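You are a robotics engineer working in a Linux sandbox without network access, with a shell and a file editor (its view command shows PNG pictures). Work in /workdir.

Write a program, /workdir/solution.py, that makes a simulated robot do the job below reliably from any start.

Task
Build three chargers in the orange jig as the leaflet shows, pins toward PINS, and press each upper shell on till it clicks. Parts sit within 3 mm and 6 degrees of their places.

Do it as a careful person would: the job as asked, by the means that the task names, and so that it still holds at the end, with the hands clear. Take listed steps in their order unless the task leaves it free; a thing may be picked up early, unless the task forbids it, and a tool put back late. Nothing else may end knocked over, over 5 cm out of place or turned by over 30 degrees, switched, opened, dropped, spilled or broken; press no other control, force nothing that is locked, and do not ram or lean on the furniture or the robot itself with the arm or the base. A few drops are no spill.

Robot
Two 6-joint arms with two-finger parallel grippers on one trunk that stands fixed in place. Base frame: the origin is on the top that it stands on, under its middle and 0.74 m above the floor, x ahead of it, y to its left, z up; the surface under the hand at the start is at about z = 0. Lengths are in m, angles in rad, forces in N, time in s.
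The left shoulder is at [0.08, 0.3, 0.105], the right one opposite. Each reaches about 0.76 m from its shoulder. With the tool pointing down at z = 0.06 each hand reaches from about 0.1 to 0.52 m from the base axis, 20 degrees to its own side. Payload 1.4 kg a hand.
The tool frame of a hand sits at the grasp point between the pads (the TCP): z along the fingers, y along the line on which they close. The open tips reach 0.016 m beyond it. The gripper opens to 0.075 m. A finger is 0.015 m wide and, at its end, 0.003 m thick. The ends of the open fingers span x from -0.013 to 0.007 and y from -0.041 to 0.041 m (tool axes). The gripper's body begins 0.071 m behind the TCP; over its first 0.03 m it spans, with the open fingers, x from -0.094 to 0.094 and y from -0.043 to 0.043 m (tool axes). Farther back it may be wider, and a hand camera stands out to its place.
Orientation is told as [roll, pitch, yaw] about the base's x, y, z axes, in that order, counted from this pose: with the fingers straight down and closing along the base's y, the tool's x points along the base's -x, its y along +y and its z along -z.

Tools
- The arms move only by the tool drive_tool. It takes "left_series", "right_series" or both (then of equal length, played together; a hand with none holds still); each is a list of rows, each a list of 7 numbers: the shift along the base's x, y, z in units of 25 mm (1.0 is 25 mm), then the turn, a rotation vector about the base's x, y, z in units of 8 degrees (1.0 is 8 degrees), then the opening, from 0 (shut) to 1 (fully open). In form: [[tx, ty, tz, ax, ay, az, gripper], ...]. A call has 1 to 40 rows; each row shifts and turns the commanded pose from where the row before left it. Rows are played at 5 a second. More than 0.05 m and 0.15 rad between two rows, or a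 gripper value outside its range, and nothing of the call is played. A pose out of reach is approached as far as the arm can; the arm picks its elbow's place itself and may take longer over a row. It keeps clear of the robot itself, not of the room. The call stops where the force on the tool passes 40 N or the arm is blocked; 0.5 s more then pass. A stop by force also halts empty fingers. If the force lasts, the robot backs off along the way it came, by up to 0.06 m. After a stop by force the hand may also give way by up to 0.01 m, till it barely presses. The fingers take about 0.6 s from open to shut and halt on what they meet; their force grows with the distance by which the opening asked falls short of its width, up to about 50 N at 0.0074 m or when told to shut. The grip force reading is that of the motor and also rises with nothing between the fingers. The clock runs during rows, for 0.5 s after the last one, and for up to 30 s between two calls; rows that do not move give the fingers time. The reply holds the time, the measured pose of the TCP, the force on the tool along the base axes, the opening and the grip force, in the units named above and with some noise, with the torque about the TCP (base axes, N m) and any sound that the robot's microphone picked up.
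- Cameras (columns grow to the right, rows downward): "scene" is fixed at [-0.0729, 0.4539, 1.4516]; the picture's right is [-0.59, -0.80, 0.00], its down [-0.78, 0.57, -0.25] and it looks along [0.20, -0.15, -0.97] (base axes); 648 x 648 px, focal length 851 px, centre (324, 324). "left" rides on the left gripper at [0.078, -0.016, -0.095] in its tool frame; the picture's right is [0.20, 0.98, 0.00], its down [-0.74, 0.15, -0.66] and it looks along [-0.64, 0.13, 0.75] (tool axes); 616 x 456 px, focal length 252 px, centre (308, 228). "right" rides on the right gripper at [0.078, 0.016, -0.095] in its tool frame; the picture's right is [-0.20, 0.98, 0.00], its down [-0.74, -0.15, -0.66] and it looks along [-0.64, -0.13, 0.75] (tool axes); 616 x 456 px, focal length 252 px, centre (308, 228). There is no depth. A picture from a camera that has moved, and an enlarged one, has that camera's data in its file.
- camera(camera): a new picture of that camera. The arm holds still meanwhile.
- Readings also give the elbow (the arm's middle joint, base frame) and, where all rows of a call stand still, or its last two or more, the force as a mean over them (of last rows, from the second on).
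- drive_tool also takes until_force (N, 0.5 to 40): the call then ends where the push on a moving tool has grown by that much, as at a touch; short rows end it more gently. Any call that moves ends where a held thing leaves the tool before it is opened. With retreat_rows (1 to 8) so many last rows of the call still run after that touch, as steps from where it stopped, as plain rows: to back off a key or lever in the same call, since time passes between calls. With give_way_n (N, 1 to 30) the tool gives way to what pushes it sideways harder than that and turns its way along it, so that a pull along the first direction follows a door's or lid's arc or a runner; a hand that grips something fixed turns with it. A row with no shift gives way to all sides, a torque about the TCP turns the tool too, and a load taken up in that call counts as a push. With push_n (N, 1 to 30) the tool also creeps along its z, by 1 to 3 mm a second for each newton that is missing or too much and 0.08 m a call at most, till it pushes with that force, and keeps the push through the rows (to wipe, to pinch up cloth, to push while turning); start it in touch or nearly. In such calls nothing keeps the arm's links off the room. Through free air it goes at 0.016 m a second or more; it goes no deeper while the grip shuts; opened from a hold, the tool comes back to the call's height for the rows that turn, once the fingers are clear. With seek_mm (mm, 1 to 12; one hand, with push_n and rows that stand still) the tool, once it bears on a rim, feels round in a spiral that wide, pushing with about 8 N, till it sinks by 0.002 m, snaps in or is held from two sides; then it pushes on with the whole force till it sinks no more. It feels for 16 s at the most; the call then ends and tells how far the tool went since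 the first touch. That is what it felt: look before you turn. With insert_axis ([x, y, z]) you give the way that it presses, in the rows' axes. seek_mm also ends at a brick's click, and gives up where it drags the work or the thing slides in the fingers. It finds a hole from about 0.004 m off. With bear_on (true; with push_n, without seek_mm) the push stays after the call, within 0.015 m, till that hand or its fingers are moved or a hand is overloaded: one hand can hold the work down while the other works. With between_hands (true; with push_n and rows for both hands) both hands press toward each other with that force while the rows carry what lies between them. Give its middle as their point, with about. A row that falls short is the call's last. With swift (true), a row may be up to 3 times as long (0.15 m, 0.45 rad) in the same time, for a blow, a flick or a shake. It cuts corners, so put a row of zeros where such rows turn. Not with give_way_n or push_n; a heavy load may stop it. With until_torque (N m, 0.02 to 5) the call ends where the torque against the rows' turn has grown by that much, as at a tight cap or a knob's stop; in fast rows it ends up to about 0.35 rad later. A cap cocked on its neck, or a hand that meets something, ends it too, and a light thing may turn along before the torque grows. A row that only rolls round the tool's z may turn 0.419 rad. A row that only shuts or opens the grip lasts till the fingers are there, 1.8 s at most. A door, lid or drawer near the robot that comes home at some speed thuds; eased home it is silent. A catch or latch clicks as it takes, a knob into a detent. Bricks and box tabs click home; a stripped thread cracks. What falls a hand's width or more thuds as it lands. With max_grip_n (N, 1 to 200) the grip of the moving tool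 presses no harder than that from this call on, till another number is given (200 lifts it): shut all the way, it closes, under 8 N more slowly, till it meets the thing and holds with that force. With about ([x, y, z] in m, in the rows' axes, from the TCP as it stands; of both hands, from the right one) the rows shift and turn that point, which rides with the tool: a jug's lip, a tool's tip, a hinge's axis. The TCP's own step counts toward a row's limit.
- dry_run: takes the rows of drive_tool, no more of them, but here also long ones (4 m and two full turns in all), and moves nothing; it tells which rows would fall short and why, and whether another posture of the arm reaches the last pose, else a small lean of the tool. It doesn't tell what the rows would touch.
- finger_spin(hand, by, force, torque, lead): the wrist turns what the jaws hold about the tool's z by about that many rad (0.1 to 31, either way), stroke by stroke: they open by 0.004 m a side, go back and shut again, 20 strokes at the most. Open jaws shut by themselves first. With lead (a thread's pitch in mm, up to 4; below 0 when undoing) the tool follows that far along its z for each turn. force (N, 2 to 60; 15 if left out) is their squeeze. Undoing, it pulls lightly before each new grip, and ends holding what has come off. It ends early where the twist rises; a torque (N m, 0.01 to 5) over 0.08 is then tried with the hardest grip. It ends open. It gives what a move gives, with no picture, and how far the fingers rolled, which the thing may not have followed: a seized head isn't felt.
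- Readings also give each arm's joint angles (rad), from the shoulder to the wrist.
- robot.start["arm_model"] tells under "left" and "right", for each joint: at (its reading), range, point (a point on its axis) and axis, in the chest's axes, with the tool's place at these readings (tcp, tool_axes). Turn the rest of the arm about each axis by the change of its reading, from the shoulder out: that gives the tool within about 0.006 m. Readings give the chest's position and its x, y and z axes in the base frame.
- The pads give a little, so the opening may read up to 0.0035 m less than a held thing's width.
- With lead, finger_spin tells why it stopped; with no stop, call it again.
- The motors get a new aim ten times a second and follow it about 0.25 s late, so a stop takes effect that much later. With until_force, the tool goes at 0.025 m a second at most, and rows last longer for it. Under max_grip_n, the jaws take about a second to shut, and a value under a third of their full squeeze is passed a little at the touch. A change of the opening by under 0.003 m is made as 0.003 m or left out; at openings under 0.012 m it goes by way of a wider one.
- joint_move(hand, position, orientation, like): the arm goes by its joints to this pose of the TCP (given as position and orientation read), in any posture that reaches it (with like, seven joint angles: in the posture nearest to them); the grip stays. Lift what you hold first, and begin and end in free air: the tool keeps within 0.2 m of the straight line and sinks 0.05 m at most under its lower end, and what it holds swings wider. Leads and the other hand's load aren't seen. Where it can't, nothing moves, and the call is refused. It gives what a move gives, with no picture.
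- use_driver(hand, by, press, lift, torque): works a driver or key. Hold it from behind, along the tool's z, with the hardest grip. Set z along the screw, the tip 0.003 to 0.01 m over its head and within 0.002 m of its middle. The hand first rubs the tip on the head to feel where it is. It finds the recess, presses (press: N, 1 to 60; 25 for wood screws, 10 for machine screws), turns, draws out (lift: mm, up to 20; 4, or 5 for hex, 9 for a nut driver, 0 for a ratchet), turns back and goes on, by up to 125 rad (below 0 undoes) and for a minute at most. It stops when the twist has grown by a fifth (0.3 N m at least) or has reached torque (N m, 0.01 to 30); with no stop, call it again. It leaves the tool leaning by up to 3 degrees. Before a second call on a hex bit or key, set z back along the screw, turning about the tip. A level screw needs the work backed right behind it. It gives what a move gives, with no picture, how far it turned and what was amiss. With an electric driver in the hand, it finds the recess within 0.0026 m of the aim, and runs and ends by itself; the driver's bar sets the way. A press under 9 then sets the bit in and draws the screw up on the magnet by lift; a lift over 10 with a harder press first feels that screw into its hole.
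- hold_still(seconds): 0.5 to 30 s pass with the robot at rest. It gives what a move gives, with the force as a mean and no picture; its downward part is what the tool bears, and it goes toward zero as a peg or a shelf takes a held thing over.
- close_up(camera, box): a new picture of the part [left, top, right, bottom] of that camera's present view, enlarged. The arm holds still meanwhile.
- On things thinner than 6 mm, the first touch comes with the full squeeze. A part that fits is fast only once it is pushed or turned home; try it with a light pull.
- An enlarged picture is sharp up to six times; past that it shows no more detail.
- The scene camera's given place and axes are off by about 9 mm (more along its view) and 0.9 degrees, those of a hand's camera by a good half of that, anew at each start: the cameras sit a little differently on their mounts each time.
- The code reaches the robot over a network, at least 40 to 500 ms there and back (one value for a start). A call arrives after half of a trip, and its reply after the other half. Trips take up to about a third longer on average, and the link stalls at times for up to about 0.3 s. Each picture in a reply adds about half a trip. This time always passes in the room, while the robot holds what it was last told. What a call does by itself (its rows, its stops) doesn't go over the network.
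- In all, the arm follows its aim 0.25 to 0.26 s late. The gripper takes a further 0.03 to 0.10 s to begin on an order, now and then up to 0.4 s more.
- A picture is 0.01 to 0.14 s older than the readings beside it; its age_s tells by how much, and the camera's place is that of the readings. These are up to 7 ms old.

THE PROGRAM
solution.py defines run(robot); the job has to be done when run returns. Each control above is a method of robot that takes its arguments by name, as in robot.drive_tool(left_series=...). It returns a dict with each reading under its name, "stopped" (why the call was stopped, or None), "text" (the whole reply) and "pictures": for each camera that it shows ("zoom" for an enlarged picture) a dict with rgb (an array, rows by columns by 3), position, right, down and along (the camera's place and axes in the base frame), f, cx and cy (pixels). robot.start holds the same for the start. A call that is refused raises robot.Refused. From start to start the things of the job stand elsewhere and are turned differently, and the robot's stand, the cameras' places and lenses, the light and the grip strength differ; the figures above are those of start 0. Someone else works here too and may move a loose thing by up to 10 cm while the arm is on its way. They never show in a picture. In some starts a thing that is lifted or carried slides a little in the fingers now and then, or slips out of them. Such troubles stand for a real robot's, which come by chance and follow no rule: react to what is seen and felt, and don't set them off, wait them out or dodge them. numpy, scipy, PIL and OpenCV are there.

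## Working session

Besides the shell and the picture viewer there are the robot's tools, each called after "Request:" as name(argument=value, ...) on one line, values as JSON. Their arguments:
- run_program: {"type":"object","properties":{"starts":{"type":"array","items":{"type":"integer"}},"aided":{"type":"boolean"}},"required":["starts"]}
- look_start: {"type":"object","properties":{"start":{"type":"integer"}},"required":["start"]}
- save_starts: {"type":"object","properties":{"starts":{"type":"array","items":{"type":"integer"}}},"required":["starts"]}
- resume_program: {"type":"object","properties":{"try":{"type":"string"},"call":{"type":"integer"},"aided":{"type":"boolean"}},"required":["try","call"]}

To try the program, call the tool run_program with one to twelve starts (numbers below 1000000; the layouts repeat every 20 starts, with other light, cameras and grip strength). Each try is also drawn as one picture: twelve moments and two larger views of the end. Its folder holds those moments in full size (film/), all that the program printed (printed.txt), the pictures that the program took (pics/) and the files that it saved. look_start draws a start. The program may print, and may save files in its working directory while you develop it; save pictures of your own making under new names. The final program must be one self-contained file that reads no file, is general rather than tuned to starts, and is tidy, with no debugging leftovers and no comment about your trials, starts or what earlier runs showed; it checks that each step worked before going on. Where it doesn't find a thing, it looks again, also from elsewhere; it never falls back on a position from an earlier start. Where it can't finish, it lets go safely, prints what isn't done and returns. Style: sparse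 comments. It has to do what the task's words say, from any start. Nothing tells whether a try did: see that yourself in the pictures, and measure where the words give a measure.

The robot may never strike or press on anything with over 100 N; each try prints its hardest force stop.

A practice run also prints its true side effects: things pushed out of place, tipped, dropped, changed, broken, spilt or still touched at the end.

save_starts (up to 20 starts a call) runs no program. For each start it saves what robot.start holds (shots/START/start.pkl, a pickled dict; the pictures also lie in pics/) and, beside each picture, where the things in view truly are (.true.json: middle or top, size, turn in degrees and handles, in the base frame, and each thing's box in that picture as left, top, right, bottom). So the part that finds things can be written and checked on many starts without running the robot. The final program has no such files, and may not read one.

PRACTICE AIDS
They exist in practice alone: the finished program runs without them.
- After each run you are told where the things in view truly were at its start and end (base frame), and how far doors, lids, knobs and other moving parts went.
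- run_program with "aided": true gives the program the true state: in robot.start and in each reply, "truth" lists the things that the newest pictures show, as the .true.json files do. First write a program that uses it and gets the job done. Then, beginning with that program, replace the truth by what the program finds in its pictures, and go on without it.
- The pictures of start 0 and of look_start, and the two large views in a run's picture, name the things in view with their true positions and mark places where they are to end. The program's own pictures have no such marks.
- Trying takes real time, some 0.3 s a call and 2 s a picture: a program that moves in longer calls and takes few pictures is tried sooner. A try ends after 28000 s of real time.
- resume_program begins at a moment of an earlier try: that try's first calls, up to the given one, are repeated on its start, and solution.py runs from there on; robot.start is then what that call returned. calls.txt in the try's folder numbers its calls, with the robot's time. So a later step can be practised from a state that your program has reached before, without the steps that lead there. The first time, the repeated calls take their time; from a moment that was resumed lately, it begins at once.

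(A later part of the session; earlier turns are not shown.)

```bash
cd /workdir && n=$(grep -n "missed" runs/029_start102/log.txt | head -1 | cut -d: -f1); sed -n "$((n-22)),$((n+50))p" runs/029_start102/log.txt | cut -c1-170
```

```text
 113    330     fit #113 lower shell 0.82/285 at [316.44 181.88  12.51] d 0.0 0.1 -0.2 -0 4 -3
 113    330   bay 2 lower shell off 0.4 -0.2 0.7 3 -3 0 grip 0.6 0.0 0.6 0 1 0
 113    330   SEATED True 0.4 -0.2 0.7 3 -3 0
 113    330 RELEASE left
 114    331    l open 53.3 -> 53.3 0.0
 115    333    l move6 111111 at [315.2 182.   52.6] miss 0.2 -0.5 1.5 0 -1 0 | dq [ 1. -1. -5.  5.  0.  1.] sag [ 1.  1. -3.  1. -0.  1.] F [-0.3, 0.2, -2.1] w 53.3
 115    333 CONFIRM left 2 lower shell[316.42 181.82  12.69]
 116    334     fit #116 jig 0.89/348 at [315.4  259.99  11.82] d -0.6 -0.0 -0.2 -1 2 0
 116    334   bay 2 lower shell off 0.4 -0.2 0.7 3 -3 0
 116    334     fit #116 lower shell 0.93/294 at [316.39 181.85  12.06] d 0.4 -0.2 0.1 -2 -3 -1
 116    334   CONFIRMED 0.4 -0.2 0.1 -2 -3 -1
 116    334 STOCK board 
 119    335 PICK left board[322.92 634.37   4.  ] 
 120    337    l open 33.8 -> 34.4 0.0
 121    346    l move38 111111 at [316.3 632.   53.4] miss -0.6 -0.0 -1.4 -2 -1 -4 | dq [-1. -1.  7. -5. -2. -5.] sag [ 1.  1. -0. -1. -1. -0.] F [1.2, -0.3, 1.4] w 34.4
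 122    347     best #122 board 0.99/190 at [323.61 636.57   5.32] d 0.5 2.2 1.3 12 -4 4
 122    347     fit #122 board 0.57/182 at [323.57 636.54   5.29] d 0.5 2.2 1.3 -4 51 -3136
 122    347       unlike #122 board 0.16 yaw -0.08
 122    347       unlike #122 board 0.44 yaw 3.06
 122    347       unlike #122 board 0.16 yaw -0.08
 123    350    l move5 111111 at [315.5 633.5  31.5] miss 0.4 0.8 0.1 -1 1 -1 | dq [-0.  5. -8.  5.  1. -1.] sag [ 1.  2. -3.  1. -1. -1.] F [0.3, -0.2, 1.8] w 34.4
 124    355    l open 0 -> 22.5 27.4
 124    355 PRINT the fingers missed the board; trying again
 124    355 RECOVER left
 125    357    l open 30.5 -> 30.4 0.1
 125    357 STOCK board board[322.9  635.08   4.  ]
 126    362    l move17 111111 at [282.9 583.2 133.2] miss -0.6 0.1 1.7 0 -3 8 | dq [-3. -2. -5.  5. -2.  5.] sag [-0.  0. -2.  1. -2.  1.] F [2.9, 3.7, 0.3] w 30.4
 127    364     best #127 board 0.97/35 at [321.87 637.51   6.82] d 2.5 2.4 2.8 5 -3 -86
 127    365     best #127 heat shield 0.69/26 at [322.14 632.39  -0.42] d 9.2 -0.4 -4.4 -18 7 -49
 128    369     best #128 board 0.99/107 at [322.1  637.73   6.2 ] d 0.2 0.2 -0.6 5 8 6
 128    369     fit #128 board 0.64/101 at [322.07 637.57   6.56] d 0.2 0.1 -0.3 -18 9 -3135
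 128    369       unlike #128 board 0.21 yaw -0.08
 128    369       unlike #128 board 0.40 yaw 3.06
 128    369       unlike #128 board 0.21 yaw -0.08
 128    369 SPOT [('boa', 312, 483, 4), ('por', 381, 477, 4), ('boa', 317, 559, 4), ('por', 392, 626, 4), ('por', 390, 551, 4), ('boa', 322, 638, 4)]
 128    369 PICK left board[317.13 558.86   4.  ] 
 129    371    l open 33.8 -> 33.5 0.1
 130    376    l move14 111111 at [308.9 556.7  52.6] miss 0.9 -0.3 -0.6 -2 4 -12 | dq [ 4.  5. -3.  3.  1. -8.] sag [ 1.  2. -3.  2. -1. -2.] F [-1.6, -1.8, 0.7] w 33.5
 131    377     best #131 board 1.00/181 at [318.68 559.75   4.63] d 1.5 1.0 0.6 10 -2 -7
 131    377     fit #131 board 0.55/167 at [318.66 559.69   4.65] d 1.5 1.0 0.7 5 -48 3135
 131    377       unlike #131 board 0.16 yaw -0.08
 131    377       unlike #131 board 0.44 yaw 3.06
 131    377       unlike #131 board 0.16 yaw -0.08
 132    380    l move5 111111 at [309.5 556.6  29.4] miss 1.6 0.6 2.1 5 -6 -0 | dq [ 2. -4. -5.  0.  0.  2.] sag [ 2.  0. -5.  2. -1. -1.] F [-3.4, -2.3, 0.2] w 33.5
 133    381    l move0 001110 at [310.7 556.9  30.8] miss 0.4 0.5 0.8 2 2 -2 | dq [ 1.  2. -5.  4.  3. -1.] sag [ 2.  0. -7.  3. -0. -1.] F [-2.5, -1.5, -1.4] w 33.5
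 134    382    l move0 100011 at [311.7 557.   31.4] miss -0.6 -0.2 -0.1 2 4 -2 | dq [ 1. -1.  2.  0.  4. -1.] sag [ 2.  0. -7.  3.  1. -1.] F [3.2, 4.0, 0.4] w 33.5
 135    384    l open 0 -> 17.3 27.7
 136    386     fit #136 board 0.93/164 at [318.51 560.02   4.48] d -0.0 0.2 0.3 5 -1 3
 136    386 INSERT left 1
 137    397    l move27 111111 OFF 0.2 -0.5 19.9 -0 -1 -5 miss -0.2 0.5 0.6 0 1 5 F [0.1, 0.3, 1.1]
 138    400     fit #138 jig 0.89/414 at [315.37 259.86  11.21] d -0.6 -0.1 -0.8 2 3 -0
 138    400     fit #138 board 0.94/137 at [315.56 259.41  38.21] d -1.4 -0.2 1.8 -0 7 5
 138    400     fit #138 lower shell 0.90/145 at [316.02 260.21  11.98] d 0.0 0.2 -0.0 -0 -0 -1
 138    400   bay 1 board off -0.4 -0.8 22.7 -2 2 1 grip -0.8 0.3 1.9 -0 1 5
 139    403    l move4 111111 OFF -0.3 0.3 8.9 -2 2 2 miss -0.3 -0.3 0.6 2 -2 -2 F [-0.4, -0.2, 0.0]
 140    405     fit #140 jig 0.91/437 at [315.75 261.08  11.72] d -0.3 1.1 -0.3 1 2 4
 140    405     fit #140 board 0.68/129 at [315.53 259.77  24.67] d -0.2 0.3 0.2 12 2 -4
 140    405     best #140 board 0.72/128 at [315.61 259.87  24.68] d -0.2 0.4 0.2 23 2 -1
 140    405     best #140 board 0.71/124 at [315.54 259.86  24.67] d -0.2 0.4 0.2 22 2 -2
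 140    405     fit #140 lower shell 0.90/185 at [316.07 260.22  12.02] d 0.0 0.0 0.0 0 -1 -1
 140    405   bay 1 board off -0.5 -0.4 9.1 10 3 -5 grip -1.0 0.3 2.1 12 -1 1
 141    407    l move0 110111 OFF -0.9 -0.3 5.9 3 15 -3 miss 0.5 0.2 0.4 -0 -3 3 F [0.6, -1.2, 0.6]
 142    409    l move0 010101 OFF -1.0 -0.2 3.2 7 22 -10 miss 0.6 0.0 0.2 -3 -3 4 F [-2.6, -0.3, 0.6]
 143    411    l move0 111101 OFF -0.2 -0.1 1.6 2 -1 -2 miss -0.3 0.1 -1.2 1 0 2 F [4.0, 0.0, 0.6]
 144    413    l move0 010100 OFF -0.4 -0.7 1.0 1 -1 -5 miss 0.3 0.6 -3.3 3 11 3 F [-3.7, 1.6, 2.1]
 145    414     fit #145 jig 0.89/464 at [315.83 259.48  11.63] d -0.2 -0.5 -0.4 -2 -0 -2
 145    414     fit #145 board 0.79/112 at [316.37 260.36  15.67] d 0.8 0.1 -1.0 -2 -5 0
 145    414     fit #145 lower shell 0.90/219 at [316.47 259.97  12.02] d 0.4 -0.2 -0.0 -0 -0 -3
 145    414   bay 1 board off -0.9 0.3 1.1 3 -0 1 grip -1.0 0.3 2.1 12 -1 1
 145    414   SEATED True -0.9 0.3 1.1 3 -0 1
 145    414 RELEASE left
 146    417    l open 24.8 -> 25.2 0.1
 147    419    l move6 111111 at [309.8 257.   66.3] miss -0.5 0.0 0.2 3 3 -1 | dq [ 2.  1. -1.  4.  2.  1.] sag [ 2. -1. -7.  5.  2. -0.] F [-0.9, -0.1, -3.3] w 25.2
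```

```bash
cd /workdir && grep -n -B14 -A8 "fell short" runs/029_start91/log.txt | grep -v unlike | cut -c1-260; sed -n '/^ 14[7-9] \|^ 1[5-7][0-9] /p' runs/029_start102/log.txt | grep "PICK\|PRINT\|board .* at\|open 0" | cut -c1-140 | tail -22; python ov.py 029_start102 122 131 128 >/dev/null
```

```text
1037- 473   1300     fit #473 lower shell 0.90/211 at [331.92 318.47  12.01] d 0.1 0.0 0.0 0 0 -0
1038- 473   1300   bay 0 heat shield off -0.7 0.2 -0.0 -1 -1 -3
1039- 473   1300     fit #473 heat shield 0.56/52 at [324.11 318.53  17.12] d 0.1 -0.1 0.0 1 1 12
1040- 473   1300     best #473 heat shield 0.71/65 at [321.13 317.23  21.57] d -2.9 -1.4 4.5 7 21 7
1041- 473   1300   CONFIRMED -0.6 0.1 0.0 -0 -0 9
1042- 473   1300 STOCK heat shield 
1043- 473   1300 PICK left heat shield[400.28 -94.98   4.  ] 
1044- 474   1302    l open 56 -> 56.2 0.1
1045- 475   1312    l move33 111111 at [399.7 -93.1  54.7] miss -2.2 -1.6 -2.2 7 2 -2 | dq [  6.  10. -11.   8.   3.   3.] sag [ 1.  2. -0. -2. -1.  0.] F [4.4, -6.4, 1.8] w 56.2
1046- 476   1313     best #476 heat shield 1.00/67 at [ 408.3  -109.83    6.05] d 10.3 -13.4 2.1 -9 -24 -20
1047- 476   1313     fit #476 heat shield 1.00/68 at [ 408.36 -109.9     6.05] d 10.4 -13.4 2.0 -43 21 3119
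1051: 477   1316 PRINT the left arm fell short; trying again
1052- 477   1316 RECOVER left
1053- 478   1317    l open 64.2 -> 64.0 0.0
1054- 478   1317 STOCK heat shield heat shield[ 407.89 -109.18    4.  ]
1055- 480   1334    l move58 111111 at [164.4 462.4 121.6] miss 14.7 -20.5 15.1 14 -120 19 | dq [  20. -103.   10.   30.  -99.   46.] sag [ 6. -3.  3.  4. -6.  6.] F [4.4, 3.5, 2.4] w 64.0
1056- 481   1340    r move22 111111 at [ 354.7 -137.6  135.5] miss 0.6 -0.4 -0.5 -4 -3 3 | dq [ 1.  0.  2. -3.  5. -2.] sag [-0. -1. -0. -1. -1.  0.] F [-2.3, -1.5, -1.3] w 39.4
1057- 482   1343     best #482 heat shield 1.00/26 at [ 397.74 -106.36    4.71] d -4.4 -2.3 0.7 -12 -11 -181
1058- 482   1343     best #482 heat shield 1.00/26 at [ 397.7  -106.39    4.8 ] d 6.1 -4.0 0.8 -12 -12 -181
1059- 483   1345     best #483 heat shield 1.00/46 at [ 399.07 -106.25    2.78] d 1.3 0.4 -2.0 -17 -4 -7
1060- 483   1345     fit #483 heat shield 1.00/46 at [ 398.91 -106.39    3.02] d 1.1 0.2 -1.7 -7 35 3133
1064- 483   1345 SPOT [('upp', 239, -75, 4), ('upp', 225, -150, 4), ('upp', 253, 0, 4), ('hea', 392, -173, 4), ('hea', 399, -106, 4)]
1065- 483   1346 STOPOVER heat shield[ 391.94 -172.9     4.  ] 
1066- 484   1352    r move22 111111 at [ 177.7 -442.2  134.6] miss 0.8 -0.0 0.4 1 0 6 | dq [ 4.  3. -4.  2. -0. -2.] sag [ 1.  0. -2. -0. -1. -1.] F [2.1, -1.3, 1.1] w 39.4
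1067- 485   1361    l move33 111111 at [133.9  76.  123.1] miss 17.9 -19.6 15.1 -123 48 18 | dq [-93. -21. -50. -44. -70. -71.] sag [  1.  -8.  -2.  -2. -11.   0.] F [0.2, 2.7, -0.9] w 64.0
1068- 488   1364 PICK right heat shield[ 391.94 -172.9     4.  ] 
1069: 489   1371 PRINT the left arm fell short; trying again
1070- 489   1371 RECOVER left
1071- 490   1372    l open 72.0 -> 72.2 0.1
1072- 490   1372 STOCK heat shield heat shield[ 391.94 -172.9     4.  ]
1073- 491   1374    l move2 111111 at [177.3 439.9 135.7] miss 1.3 2.2 -0.6 3 -3 1 | dq [-1.  6. -2. -8. -2.  1.] sag [  0.  -6.  -3.  -4. -12.   1.] F [0.3, 2.1, 0.7] w 72.2
1074- 492   1378    r move17 111111 at [ 334.4 -194.4  134.2] miss 1.5 0.0 0.7 -5 -6 1 | dq [ 2.  2. -6.  1.  7.  2.] sag [ 2.  1. -4. -0.  1. -0.] F [-4.9, -2.9, -3.5] w 39.4
1075- 493   1382     best #493 heat shield 1.00/29 at [ 383.76 -180.39    3.99] d -3.9 -1.3 -0.0 -9 -17 -175
1076- 493   1382     best #493 heat shield 1.00/29 at [ 383.67 -180.45    4.09] d 6.8 -2.8 0.1 -24 18 2963
1077- 494   1384     best #494 heat shield 1.00/50 at [ 385.17 -180.43    2.06] d 1.4 0.2 -2.0 -13 -2 -9
 148    421     fit #148 board 0.84/121 at [316.47 260.32  15.61] d -0.1 0.4 0.1 -1 -1 3
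 148    421 PICK left board[322.1  637.73   4.  ] 
 151    432     best #151 board 0.10/207 at [309.74 644.18   1.67] d -12.8 5.5 -2.3 11 -4 168
 151    432     fit #151 board 0.09/208 at [309.79 645.3    1.18] d -12.9 6.6 -2.8 6 17 -2979
 152    434     best #152 board 0.25/187 at [291.12 641.31   0.12] d -31.2 1.1 -3.9 9 4 -3
 152    434     fit #152 board 0.29/171 at [290.36 641.56   5.6 ] d -31.9 1.3 1.6 -9 17 -3139
 152    434 PRINT the board isn't where it was; trying again
 155    443     best #155 board 0.98/43 at [250.06 643.18   7.56] d 0.1 2.2 3.6 6 -1 -83
 156    447     best #156 board 0.96/129 at [250.19 643.46   7.02] d 0.1 0.3 -0.5 7 -0 2
 156    447     fit #156 board 0.68/120 at [250.24 643.24   7.42] d 0.2 0.1 -0.1 -19 12 -3135
 156    447 PICK left board[311.59 483.16   4.  ] 
 159    454     best #159 board 1.00/180 at [313.17 483.74   4.3 ] d 1.5 0.7 0.3 8 -5 -6
 159    454     fit #159 board 0.57/168 at [313.02 483.67   4.55] d 1.4 0.6 0.5 4 -44 3135
 162    460    l open 0 -> 17.3 28.1
 163    462     fit #163 board 0.93/171 at [312.79 484.24   4.35] d -0.3 0.2 0.2 -0 -1 5
 165    476     fit #165 board 0.98/135 at [316.86 183.8   38.41] d -1.0 0.0 1.0 0 1 4
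 169    486     fit #169 board 0.92/131 at [315.25 182.93  25.86] d -0.7 0.1 0.9 13 7 -0
 172    492     fit #172 board 0.93/128 at [316.68 181.94  24.9 ] d 0.7 -0.1 -0.9 -8 -6 0
 177    501     fit #177 board 0.75/127 at [315.97 181.46  16.45] d -0.4 -0.2 0.5 -8 3 1
```

View /workdir/tmp/ov.png

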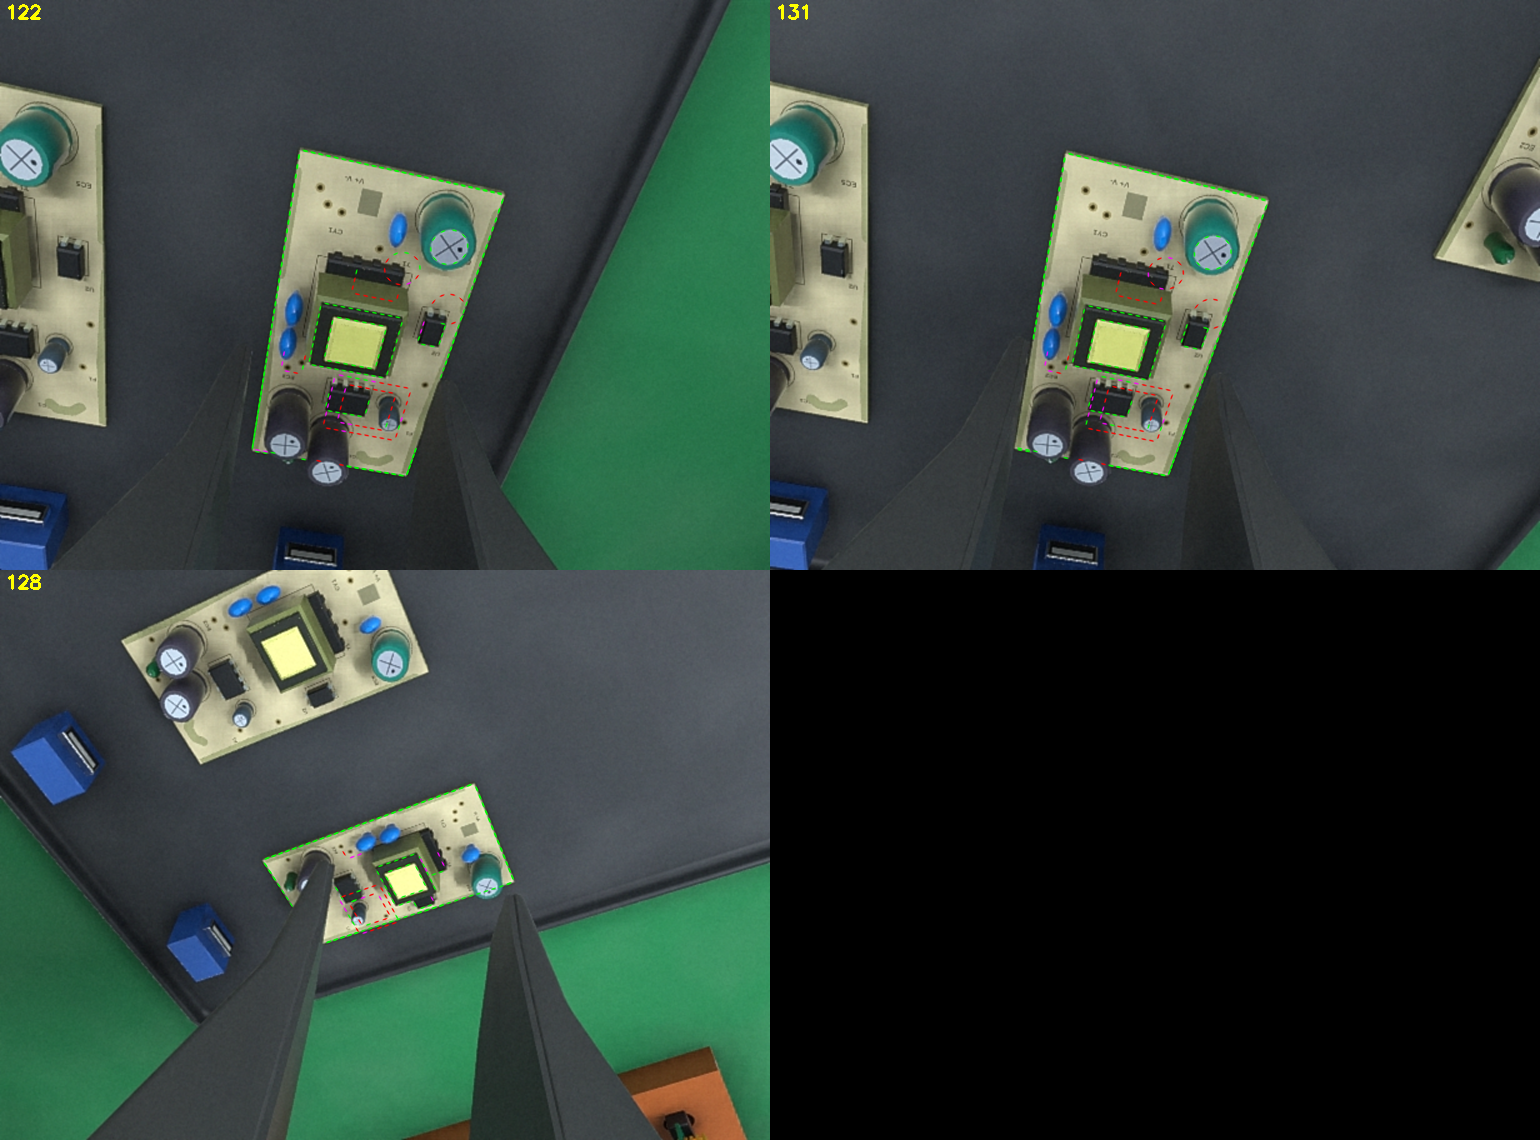

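```bash
cd /workdir && ls && cat build.sh && cat ed.py && wc -l src/*.py && cat src/a_geometry.py src/b_things.py
```

```text
build.sh
c10.py
c2.py
c3.py
c4.py
c5.py
c6.py
c7.py
c8.py
c9.py
c_jig.py
c_jig2.py
c_lo.py
c_small.py
calib.py
crop.py
dbg.py
dev.py
disc.py
ed.py
held.py
kin.py
lib.py
mont.py
old
ov.py
p9.py
pics
probe_lib.py
res.py
res2.py
runs
shots
solution.py
spot.py
src
src_024
src_026
src_027
src_028
start0
tmp
vis.py
x1.py
x2.py
x3.py
x4.py
x5.py
x6.py
x7.py
#!/bin/bash
cd /workdir; cat src/[a-e]_*.py > lib.py
if [ "$1" = final ]; then cp lib.py solution.py; else cat lib.py dbg.py $1 > solution.py; fi
python -m pyflakes lib.py 2>/dev/null; python -c "import lib"; wc -l lib.py
B, C, D, J = "src/b_things.py", "src/c_vision.py", "src/d_arm.py", "src/e_job.py"
def sub(path, old, new):
    s = open(path).read()
    assert s.count(old) == 1, (path, old[:60], s.count(old))
    open(path, "w").write(s.replace(old, new))
def between(path, a, b, new):
    s = open(path).read()
    i = s.index(a); j = s.index(b, i + 1) if b else len(s)
    open(path, "w").write(s[:i] + new + s[j:])
  137 src/a_geometry.py
  140 src/b_things.py
  305 src/c_vision.py
  288 src/d_arm.py
  523 src/e_job.py
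 1393 total
"""Builds three chargers in the jig, steering each part by the hand's camera.

Lengths are in mm and poses are 4 x 4 matrices. A part's frame has its origin under its middle and x toward PINS.
"""
import itertools
from dataclasses import dataclass

import cv2
import numpy as np
from scipy.optimize import linear_sum_assignment
from scipy.spatial import ConvexHull
from scipy.spatial.transform import Rotation as Rot


class Trouble(Exception):
    """A step didn't work out."""


class Replan(Exception):
    """A part lies otherwise than was planned for."""


# ---------------------------------------------------------------- geometry

def pose(p=(0, 0, 0), turn=(0, 0, 0)):
    T = np.eye(4)
    T[:3, :3] = cv2.Rodrigues(np.array(turn, float))[0]
    T[:3, 3] = p
    return T


def flat(x, y, z, yaw=0):
    return pose((x, y, z), (0, 0, yaw))


def frame(metres, axes):
    return pose(np.array(metres) * 1000, Rot.from_matrix(np.transpose(axes)).as_rotvec())


def inv(T):
    M = np.eye(4)
    M[:3, :3] = T[:3, :3].T
    M[:3, 3] = -T[:3, :3].T @ T[:3, 3]
    return M


def put(T, pts):
    return np.asarray(pts, float) @ T[:3, :3].T + T[:3, 3]


def twist(T):
    return np.r_[T[:3, 3], Rot.from_matrix(T[:3, :3]).as_rotvec()]


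def shift_between(A, B):
    """The shift and the turn, along the base's axes, that take A to B."""
    return np.r_[B[:3, 3] - A[:3, 3], twist(B @ inv(A))[3:]]


def raised(T, height):
    return flat(0, 0, height) @ T


def yaw_of(T):
    return float(np.arctan2(T[1, 0] - T[0, 1], T[0, 0] + T[1, 1]))


def apart(A, B):
    return float(np.linalg.norm((A - B)[:2, 3]))


def unit(v):
    return v / (np.linalg.norm(v, axis=-1, keepdims=True) + 1e-12)


def box(xs, ys, zs):
    return list(itertools.product(xs, ys, zs))


def span(half, step):
    return step * np.arange(-(half // step), half // step + 1)


def slopes(f, size):
    """The derivatives of f at zero, one column for each of its numbers."""
    return np.column_stack([(f(1e-4 * d) - f(-1e-4 * d)) / 2e-4 for d in np.eye(size)])


class Solid:
    """A convex piece with its rough colours; `bevel` is how far its top and bottom edges are broken."""

    def __init__(self, pts, top, side=None, bevel=(0, 0), track=True):
        pts = np.array(pts, float)
        hull = ConvexHull(pts)
        self.pts = pts[hull.vertices]
        self.planes = hull.equations[np.unique(hull.equations.round(4) + 0.0, axis=0, return_index=True)[1]]
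        self.top, self.side = np.array(top), np.array(side or top)
        on = np.abs(self.pts @ self.planes[:, :3].T + self.planes[:, 3]) < 0.01
        self.edges = []
        for a, b in itertools.combinations(range(len(self.planes)), 2):
            ends = self.pts[on[:, a] & on[:, b]]
            lean = self.planes[a, 2] + self.planes[b, 2]
            if len(ends) == 2 and (lean > 0.9 if track == "top" else track):
                broken = bevel[0] if lean > 0.9 else bevel[1] if lean < -0.9 else 0
                self.edges.append(np.r_[ends[0], ends[1], self.planes[a, :3], self.planes[b, :3], broken])

    def shade(self, upward):
        return self.side + np.clip(upward, 0, 1)[:, None] * (self.top - self.side)


class Shape:
    def __init__(self, solids):
        self.solids = solids
        self.pts = np.vstack([s.pts for s in solids])
        self.edges = np.array([e for s in solids for e in s.edges])
        self.centre = (self.pts.min(0) + self.pts.max(0)) / 2
        self.size = np.ptp(self.pts, axis=0)
        self.balls = np.array([np.r_[s.pts.mean(0), np.linalg.norm(s.pts - s.pts.mean(0), axis=1).max()]
                               for s in solids])

    def cast(self, eye, rays, up):
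        """Depth and colour of what each unit ray hits first."""
        depth, colour = np.full(len(rays), np.inf), np.zeros((len(rays), 3))
        to = self.balls[:, :3] - eye
        near = (to ** 2).sum(1) - np.maximum(rays @ to.T, 0) ** 2 < self.balls[:, 3] ** 2
        for k in np.flatnonzero(near.any(0)):
            solid, i = self.solids[k], np.flatnonzero(near[:, k])
            slope = rays[i] @ solid.planes[:, :3].T
            slope[np.abs(slope) < 1e-9] = 1e-9
            t = -(solid.planes[:, :3] @ eye + solid.planes[:, 3]) / slope
            enter = np.where(slope < 0, t, -np.inf)
            first = enter.max(1)
            hit = (first < np.where(slope > 0, t, np.inf).min(1)) & (first > 0) & (first < depth[i])
            depth[i[hit]], colour[i[hit]] = first[hit], solid.shade(solid.planes[enter.argmax(1)[hit], :3] @ up)
        return depth, colour


# ---------------------------------------------------------------- the things

GROUND, DARK, WHITE, GREY = (48, 78, 66), (45, 44, 43), (215, 215, 210), (125, 125, 122)
MAT, TRAY = (45, 120, 78), (50, 55, 65)
TRAY_FLOOR, JIG_TOP, BAYS = 4, 12, (78, 0, -78)
FINGERTIP = 16
FINGERS_DOWN = pose(turn=(0, np.pi, 0))


def ring(u, v, radius):
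    return [(u + radius * np.cos(a), v + radius * np.sin(a)) for a in (np.arange(10) + 0.5) * np.pi / 5]


def upright(outline, heights):
    return [(x, y, z) for x, y in outline for z in heights]


def jig_shape():
    solids = [Solid(box((-72, 77.8), (-117.9, 117.9), (-JIG_TOP, 0)), (200, 100, 50), (120, 60, 30), (1, 1))]
    post = [(0, 0), (4, 0), (4, 15.8), (1.6, 15.8), (0, 12.8)]
    for bay, sx, sy in box(BAYS, (-1, 1), (-1, 1)):
        for pts in ([(sx * x, bay + sy * (23.5 + u), z) for u, z in post for x in (40, 60)],
                    [(sx * (56 + u), bay + sy * y, z) for u, z in post for y in (16.5, 23.5)]):
            solids.append(Solid(pts, (40, 40, 42), (25, 25, 27)))
    return Shape(solids)


def lower_shape():
    wall, height = (WHITE, GREY, (0.2, 0.2)), (0, 10)
    solids = [Solid(box((-36, 36), (-16, 16), (2, 2.1)), (185, 185, 182), GREY, track=False),
              Solid(box((-53.5, 53.5), (-21.3, 21.3), (0, 2)), GREY, track=False)]
    for s in (-1, 1):
        solids += [Solid(box((-55.6, 55.6), (s * 21.3, s * 23.15), height), *wall),
                   Solid(box((s * 53.2, s * 55.6), (-21.3, 21.3), height), *wall),
                   Solid(box((40.3, 53.2), (s * 16.2, s * 21.3), height), WHITE, GREY, track="top"),
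                   Solid(box((-53.2, -40.3), (s * 10, s * 21.3), height), WHITE, GREY, track="top"),
                   Solid(box((s * 38.8, s * 40.3), (-21.3, 21.3), (0, 7.8)), WHITE, GREY, track=False)]
    return Shape(solids)


def board_shape():
    blue, metal = (40, 110, 210), (165, 170, 185)
    cans = [(-31.15, 9.75, 15, 3.45, (30, 120, 105)), (26.6, -2.35, 17.6, 3.3, (60, 50, 65)),
            (20.4, -12.85, 17.8, 3.3, (60, 50, 65))]
    marked = [(box((-38, 38), (-20, 20), (0, 1.6)), (205, 190, 125), (90, 85, 50)),
              (box((-15.3, -0.65), (-11.25, 5.05), (14.8, 15.8)), DARK),
              (box((-12.9, -2.5), (-8.4, 2.3), (15.8, 16)), (240, 230, 110)),
              (box((12.6, 18.8), (-4.75, 4.75), (1.6, 4.9)), DARK),
              (box((-10, -3.6), (11.6, 16.3), (1.6, 4.9)), DARK)]
    marked += [(upright(ring(x, y, 1.03 * r), (z - 0.05, z)), metal) for x, y, z, r, _ in cans]
    plain = [(box((-16.3, 0), (-12, 5.8), (1.6, 14.8)), (110, 110, 55)), (box((-20, 4), (-10.7, 4.7), (1.6, 4)), DARK),
             (box((-11, 2.5), (-17.3, -14.5), (1.6, 9.5)), blue), (box((-32.5, -26.5), (-1, 2), (1.6, 9)), blue),
             (upright(ring(15.1, 9.7, 2.3), (1.6, 10.7)), (60, 70, 80))]
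    plain += [(upright(ring(x, y, r + 1.4), (1.6, z - 0.05)), colour) for x, y, z, r, colour in cans]
    return Shape([Solid(*piece, track="top") for piece in marked] + [Solid(*piece, track=False) for piece in plain])


def pin_shape():
    solids = [Solid(box((-5.8, 5.8), (-16, 16), (0, 20)), (125, 125, 132), (80, 78, 78), (0.5, 1.2))]
    for s in (-1, 1):
        solids += [Solid(box((-4, 2.07), (s * 7.43, s * 11.54), (20, 20.2)), (130, 95, 30)),
                   Solid([(x, y, z) for y, z in ring(s * 9.5, 12, 1.7) for x in (5.8, 24.5)], (135, 135, 135))]
    return Shape(solids)


def port_shape():
    return Shape([Solid(box((-5.8, 5.8), (-9, 9), (0, 19.9)), (55, 105, 185), (28, 58, 120), (0.5, 1.2)),
                  Solid(box((-8.3, -5.8), (-6.94, 6.94), (7.9, 13.5)), (130, 135, 150), (20, 20, 20), track=False),
                  Solid(box((-8.35, -8), (-5.8, 5.8), (9.7, 13.5)), (135, 135, 135), track=False)])


def shield_shape():
    legs = [Solid(box((-11.85, 11.85), (s * 18.6, s * 19.85), (0, 15.5)), GROUND, track=False) for s in (-1, 1)]
    return Shape([Solid(box((-11.85, 11.85), (-19.85, 19.85), (15.5, 17)), (140, 140, 140), GROUND, track="top")] + legs)


def upper_shape():
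    arrow = upright([(-43, 0), (-32.3, 8.9), (-32.3, -8.9)], (17, 17.05))
    return Shape([Solid(box((-55.55, 55.55), (-23.05, 23.05), (0, 17)), WHITE, GREY, (0.3, 0)),
                  Solid(arrow, (50, 95, 195), track="top")])


def finger_shape(opening):
    levels = [(FINGERTIP, (7, -4.8), (0, 2.95)), (-9, (6.5, -26.5), (0.5, 7.4)), (-48, (6.8, -59.4), (3.2, 22.9))]
    solids = [Solid(box((-60, 12), (-opening / 2 - 28, opening / 2 + 28), (-100, -48)), DARK, track=False)]
    for s in (-1, 1):
        cuts = [box(xs, [s * (opening / 2 + y) for y in ys], [z]) for z, xs, ys in levels]
        solids += [Solid(cuts[0] + cuts[1], DARK), Solid(cuts[1] + cuts[2], DARK)]
    return Shape(solids)


@dataclass(eq=False)
class Kind:
    name: str
    shape: Shape
    seat: tuple     # its origin in the lower shell's frame
    entry: float    # how far over its seat it meets its guides
    drop: float     # how far over its seat it may be let go
    tips: tuple     # where the fingertips go
    width: float
    unlike: float   # how much a picture of it may differ from its rough colours
    tint: tuple = (1, 0, 0)

    @property
    def weights(self):
        """How much an error in each of the six ways counts over its seat."""
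        return np.array([1, 1, 0.5, 25, 25, max(25, self.shape.size[0] / 2)]) / 0.7


LOWER = Kind("lower shell", lower_shape(), (0, 0, 0), 15.8, 5, (0, 0, 2), 46.3, 0.26)
BOARD = Kind("board", board_shape(), (0, 0, 3.5), 6.5, 3.2, (-7, -3, 11.6), 17.8, 0.34)
PIN = Kind("pin block", pin_shape(), (46.6, 0, 2), 8, 4, (-1, 0, 10), 32, 0.21)
PORT = Kind("port block", port_shape(), (-46.6, 0, 2), 8, 4, (-1, 0, 10), 18, 0.28, (-0.5, -0.5, 1))
SHIELD = Kind("heat shield", shield_shape(), (-7.2, 0, 5.1), 5, 2.6, (0, 0, 7.5), 40, 0.18)
UPPER = Kind("upper shell", upper_shape(), (0, 0, 10.7), 5.1, 4.4, (0, 0, 3), 46.1, 0.2)
STEPS = (LOWER, BOARD, PIN, PORT, SHIELD, UPPER)


@dataclass(eq=False)
class Thing:
    shape: Shape
    at: np.ndarray
    kind: Kind = None
    home: np.ndarray = None   # where it last stood
    fallen: bool = False


def corners(thing, margin=0):
    return np.vstack([put(thing.at, thing.shape.pts) + d for d in box((-margin, margin), (-margin, margin), [0])])


def lowest(thing, at):
    return put(at, thing.shape.pts)[:, 2].min()


def covers(thing, at):
    return (np.abs(put(inv(thing.at), at[:3, 3]) - thing.shape.centre)[:2] < thing.shape.size[:2] / 2 + 3).all()
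```

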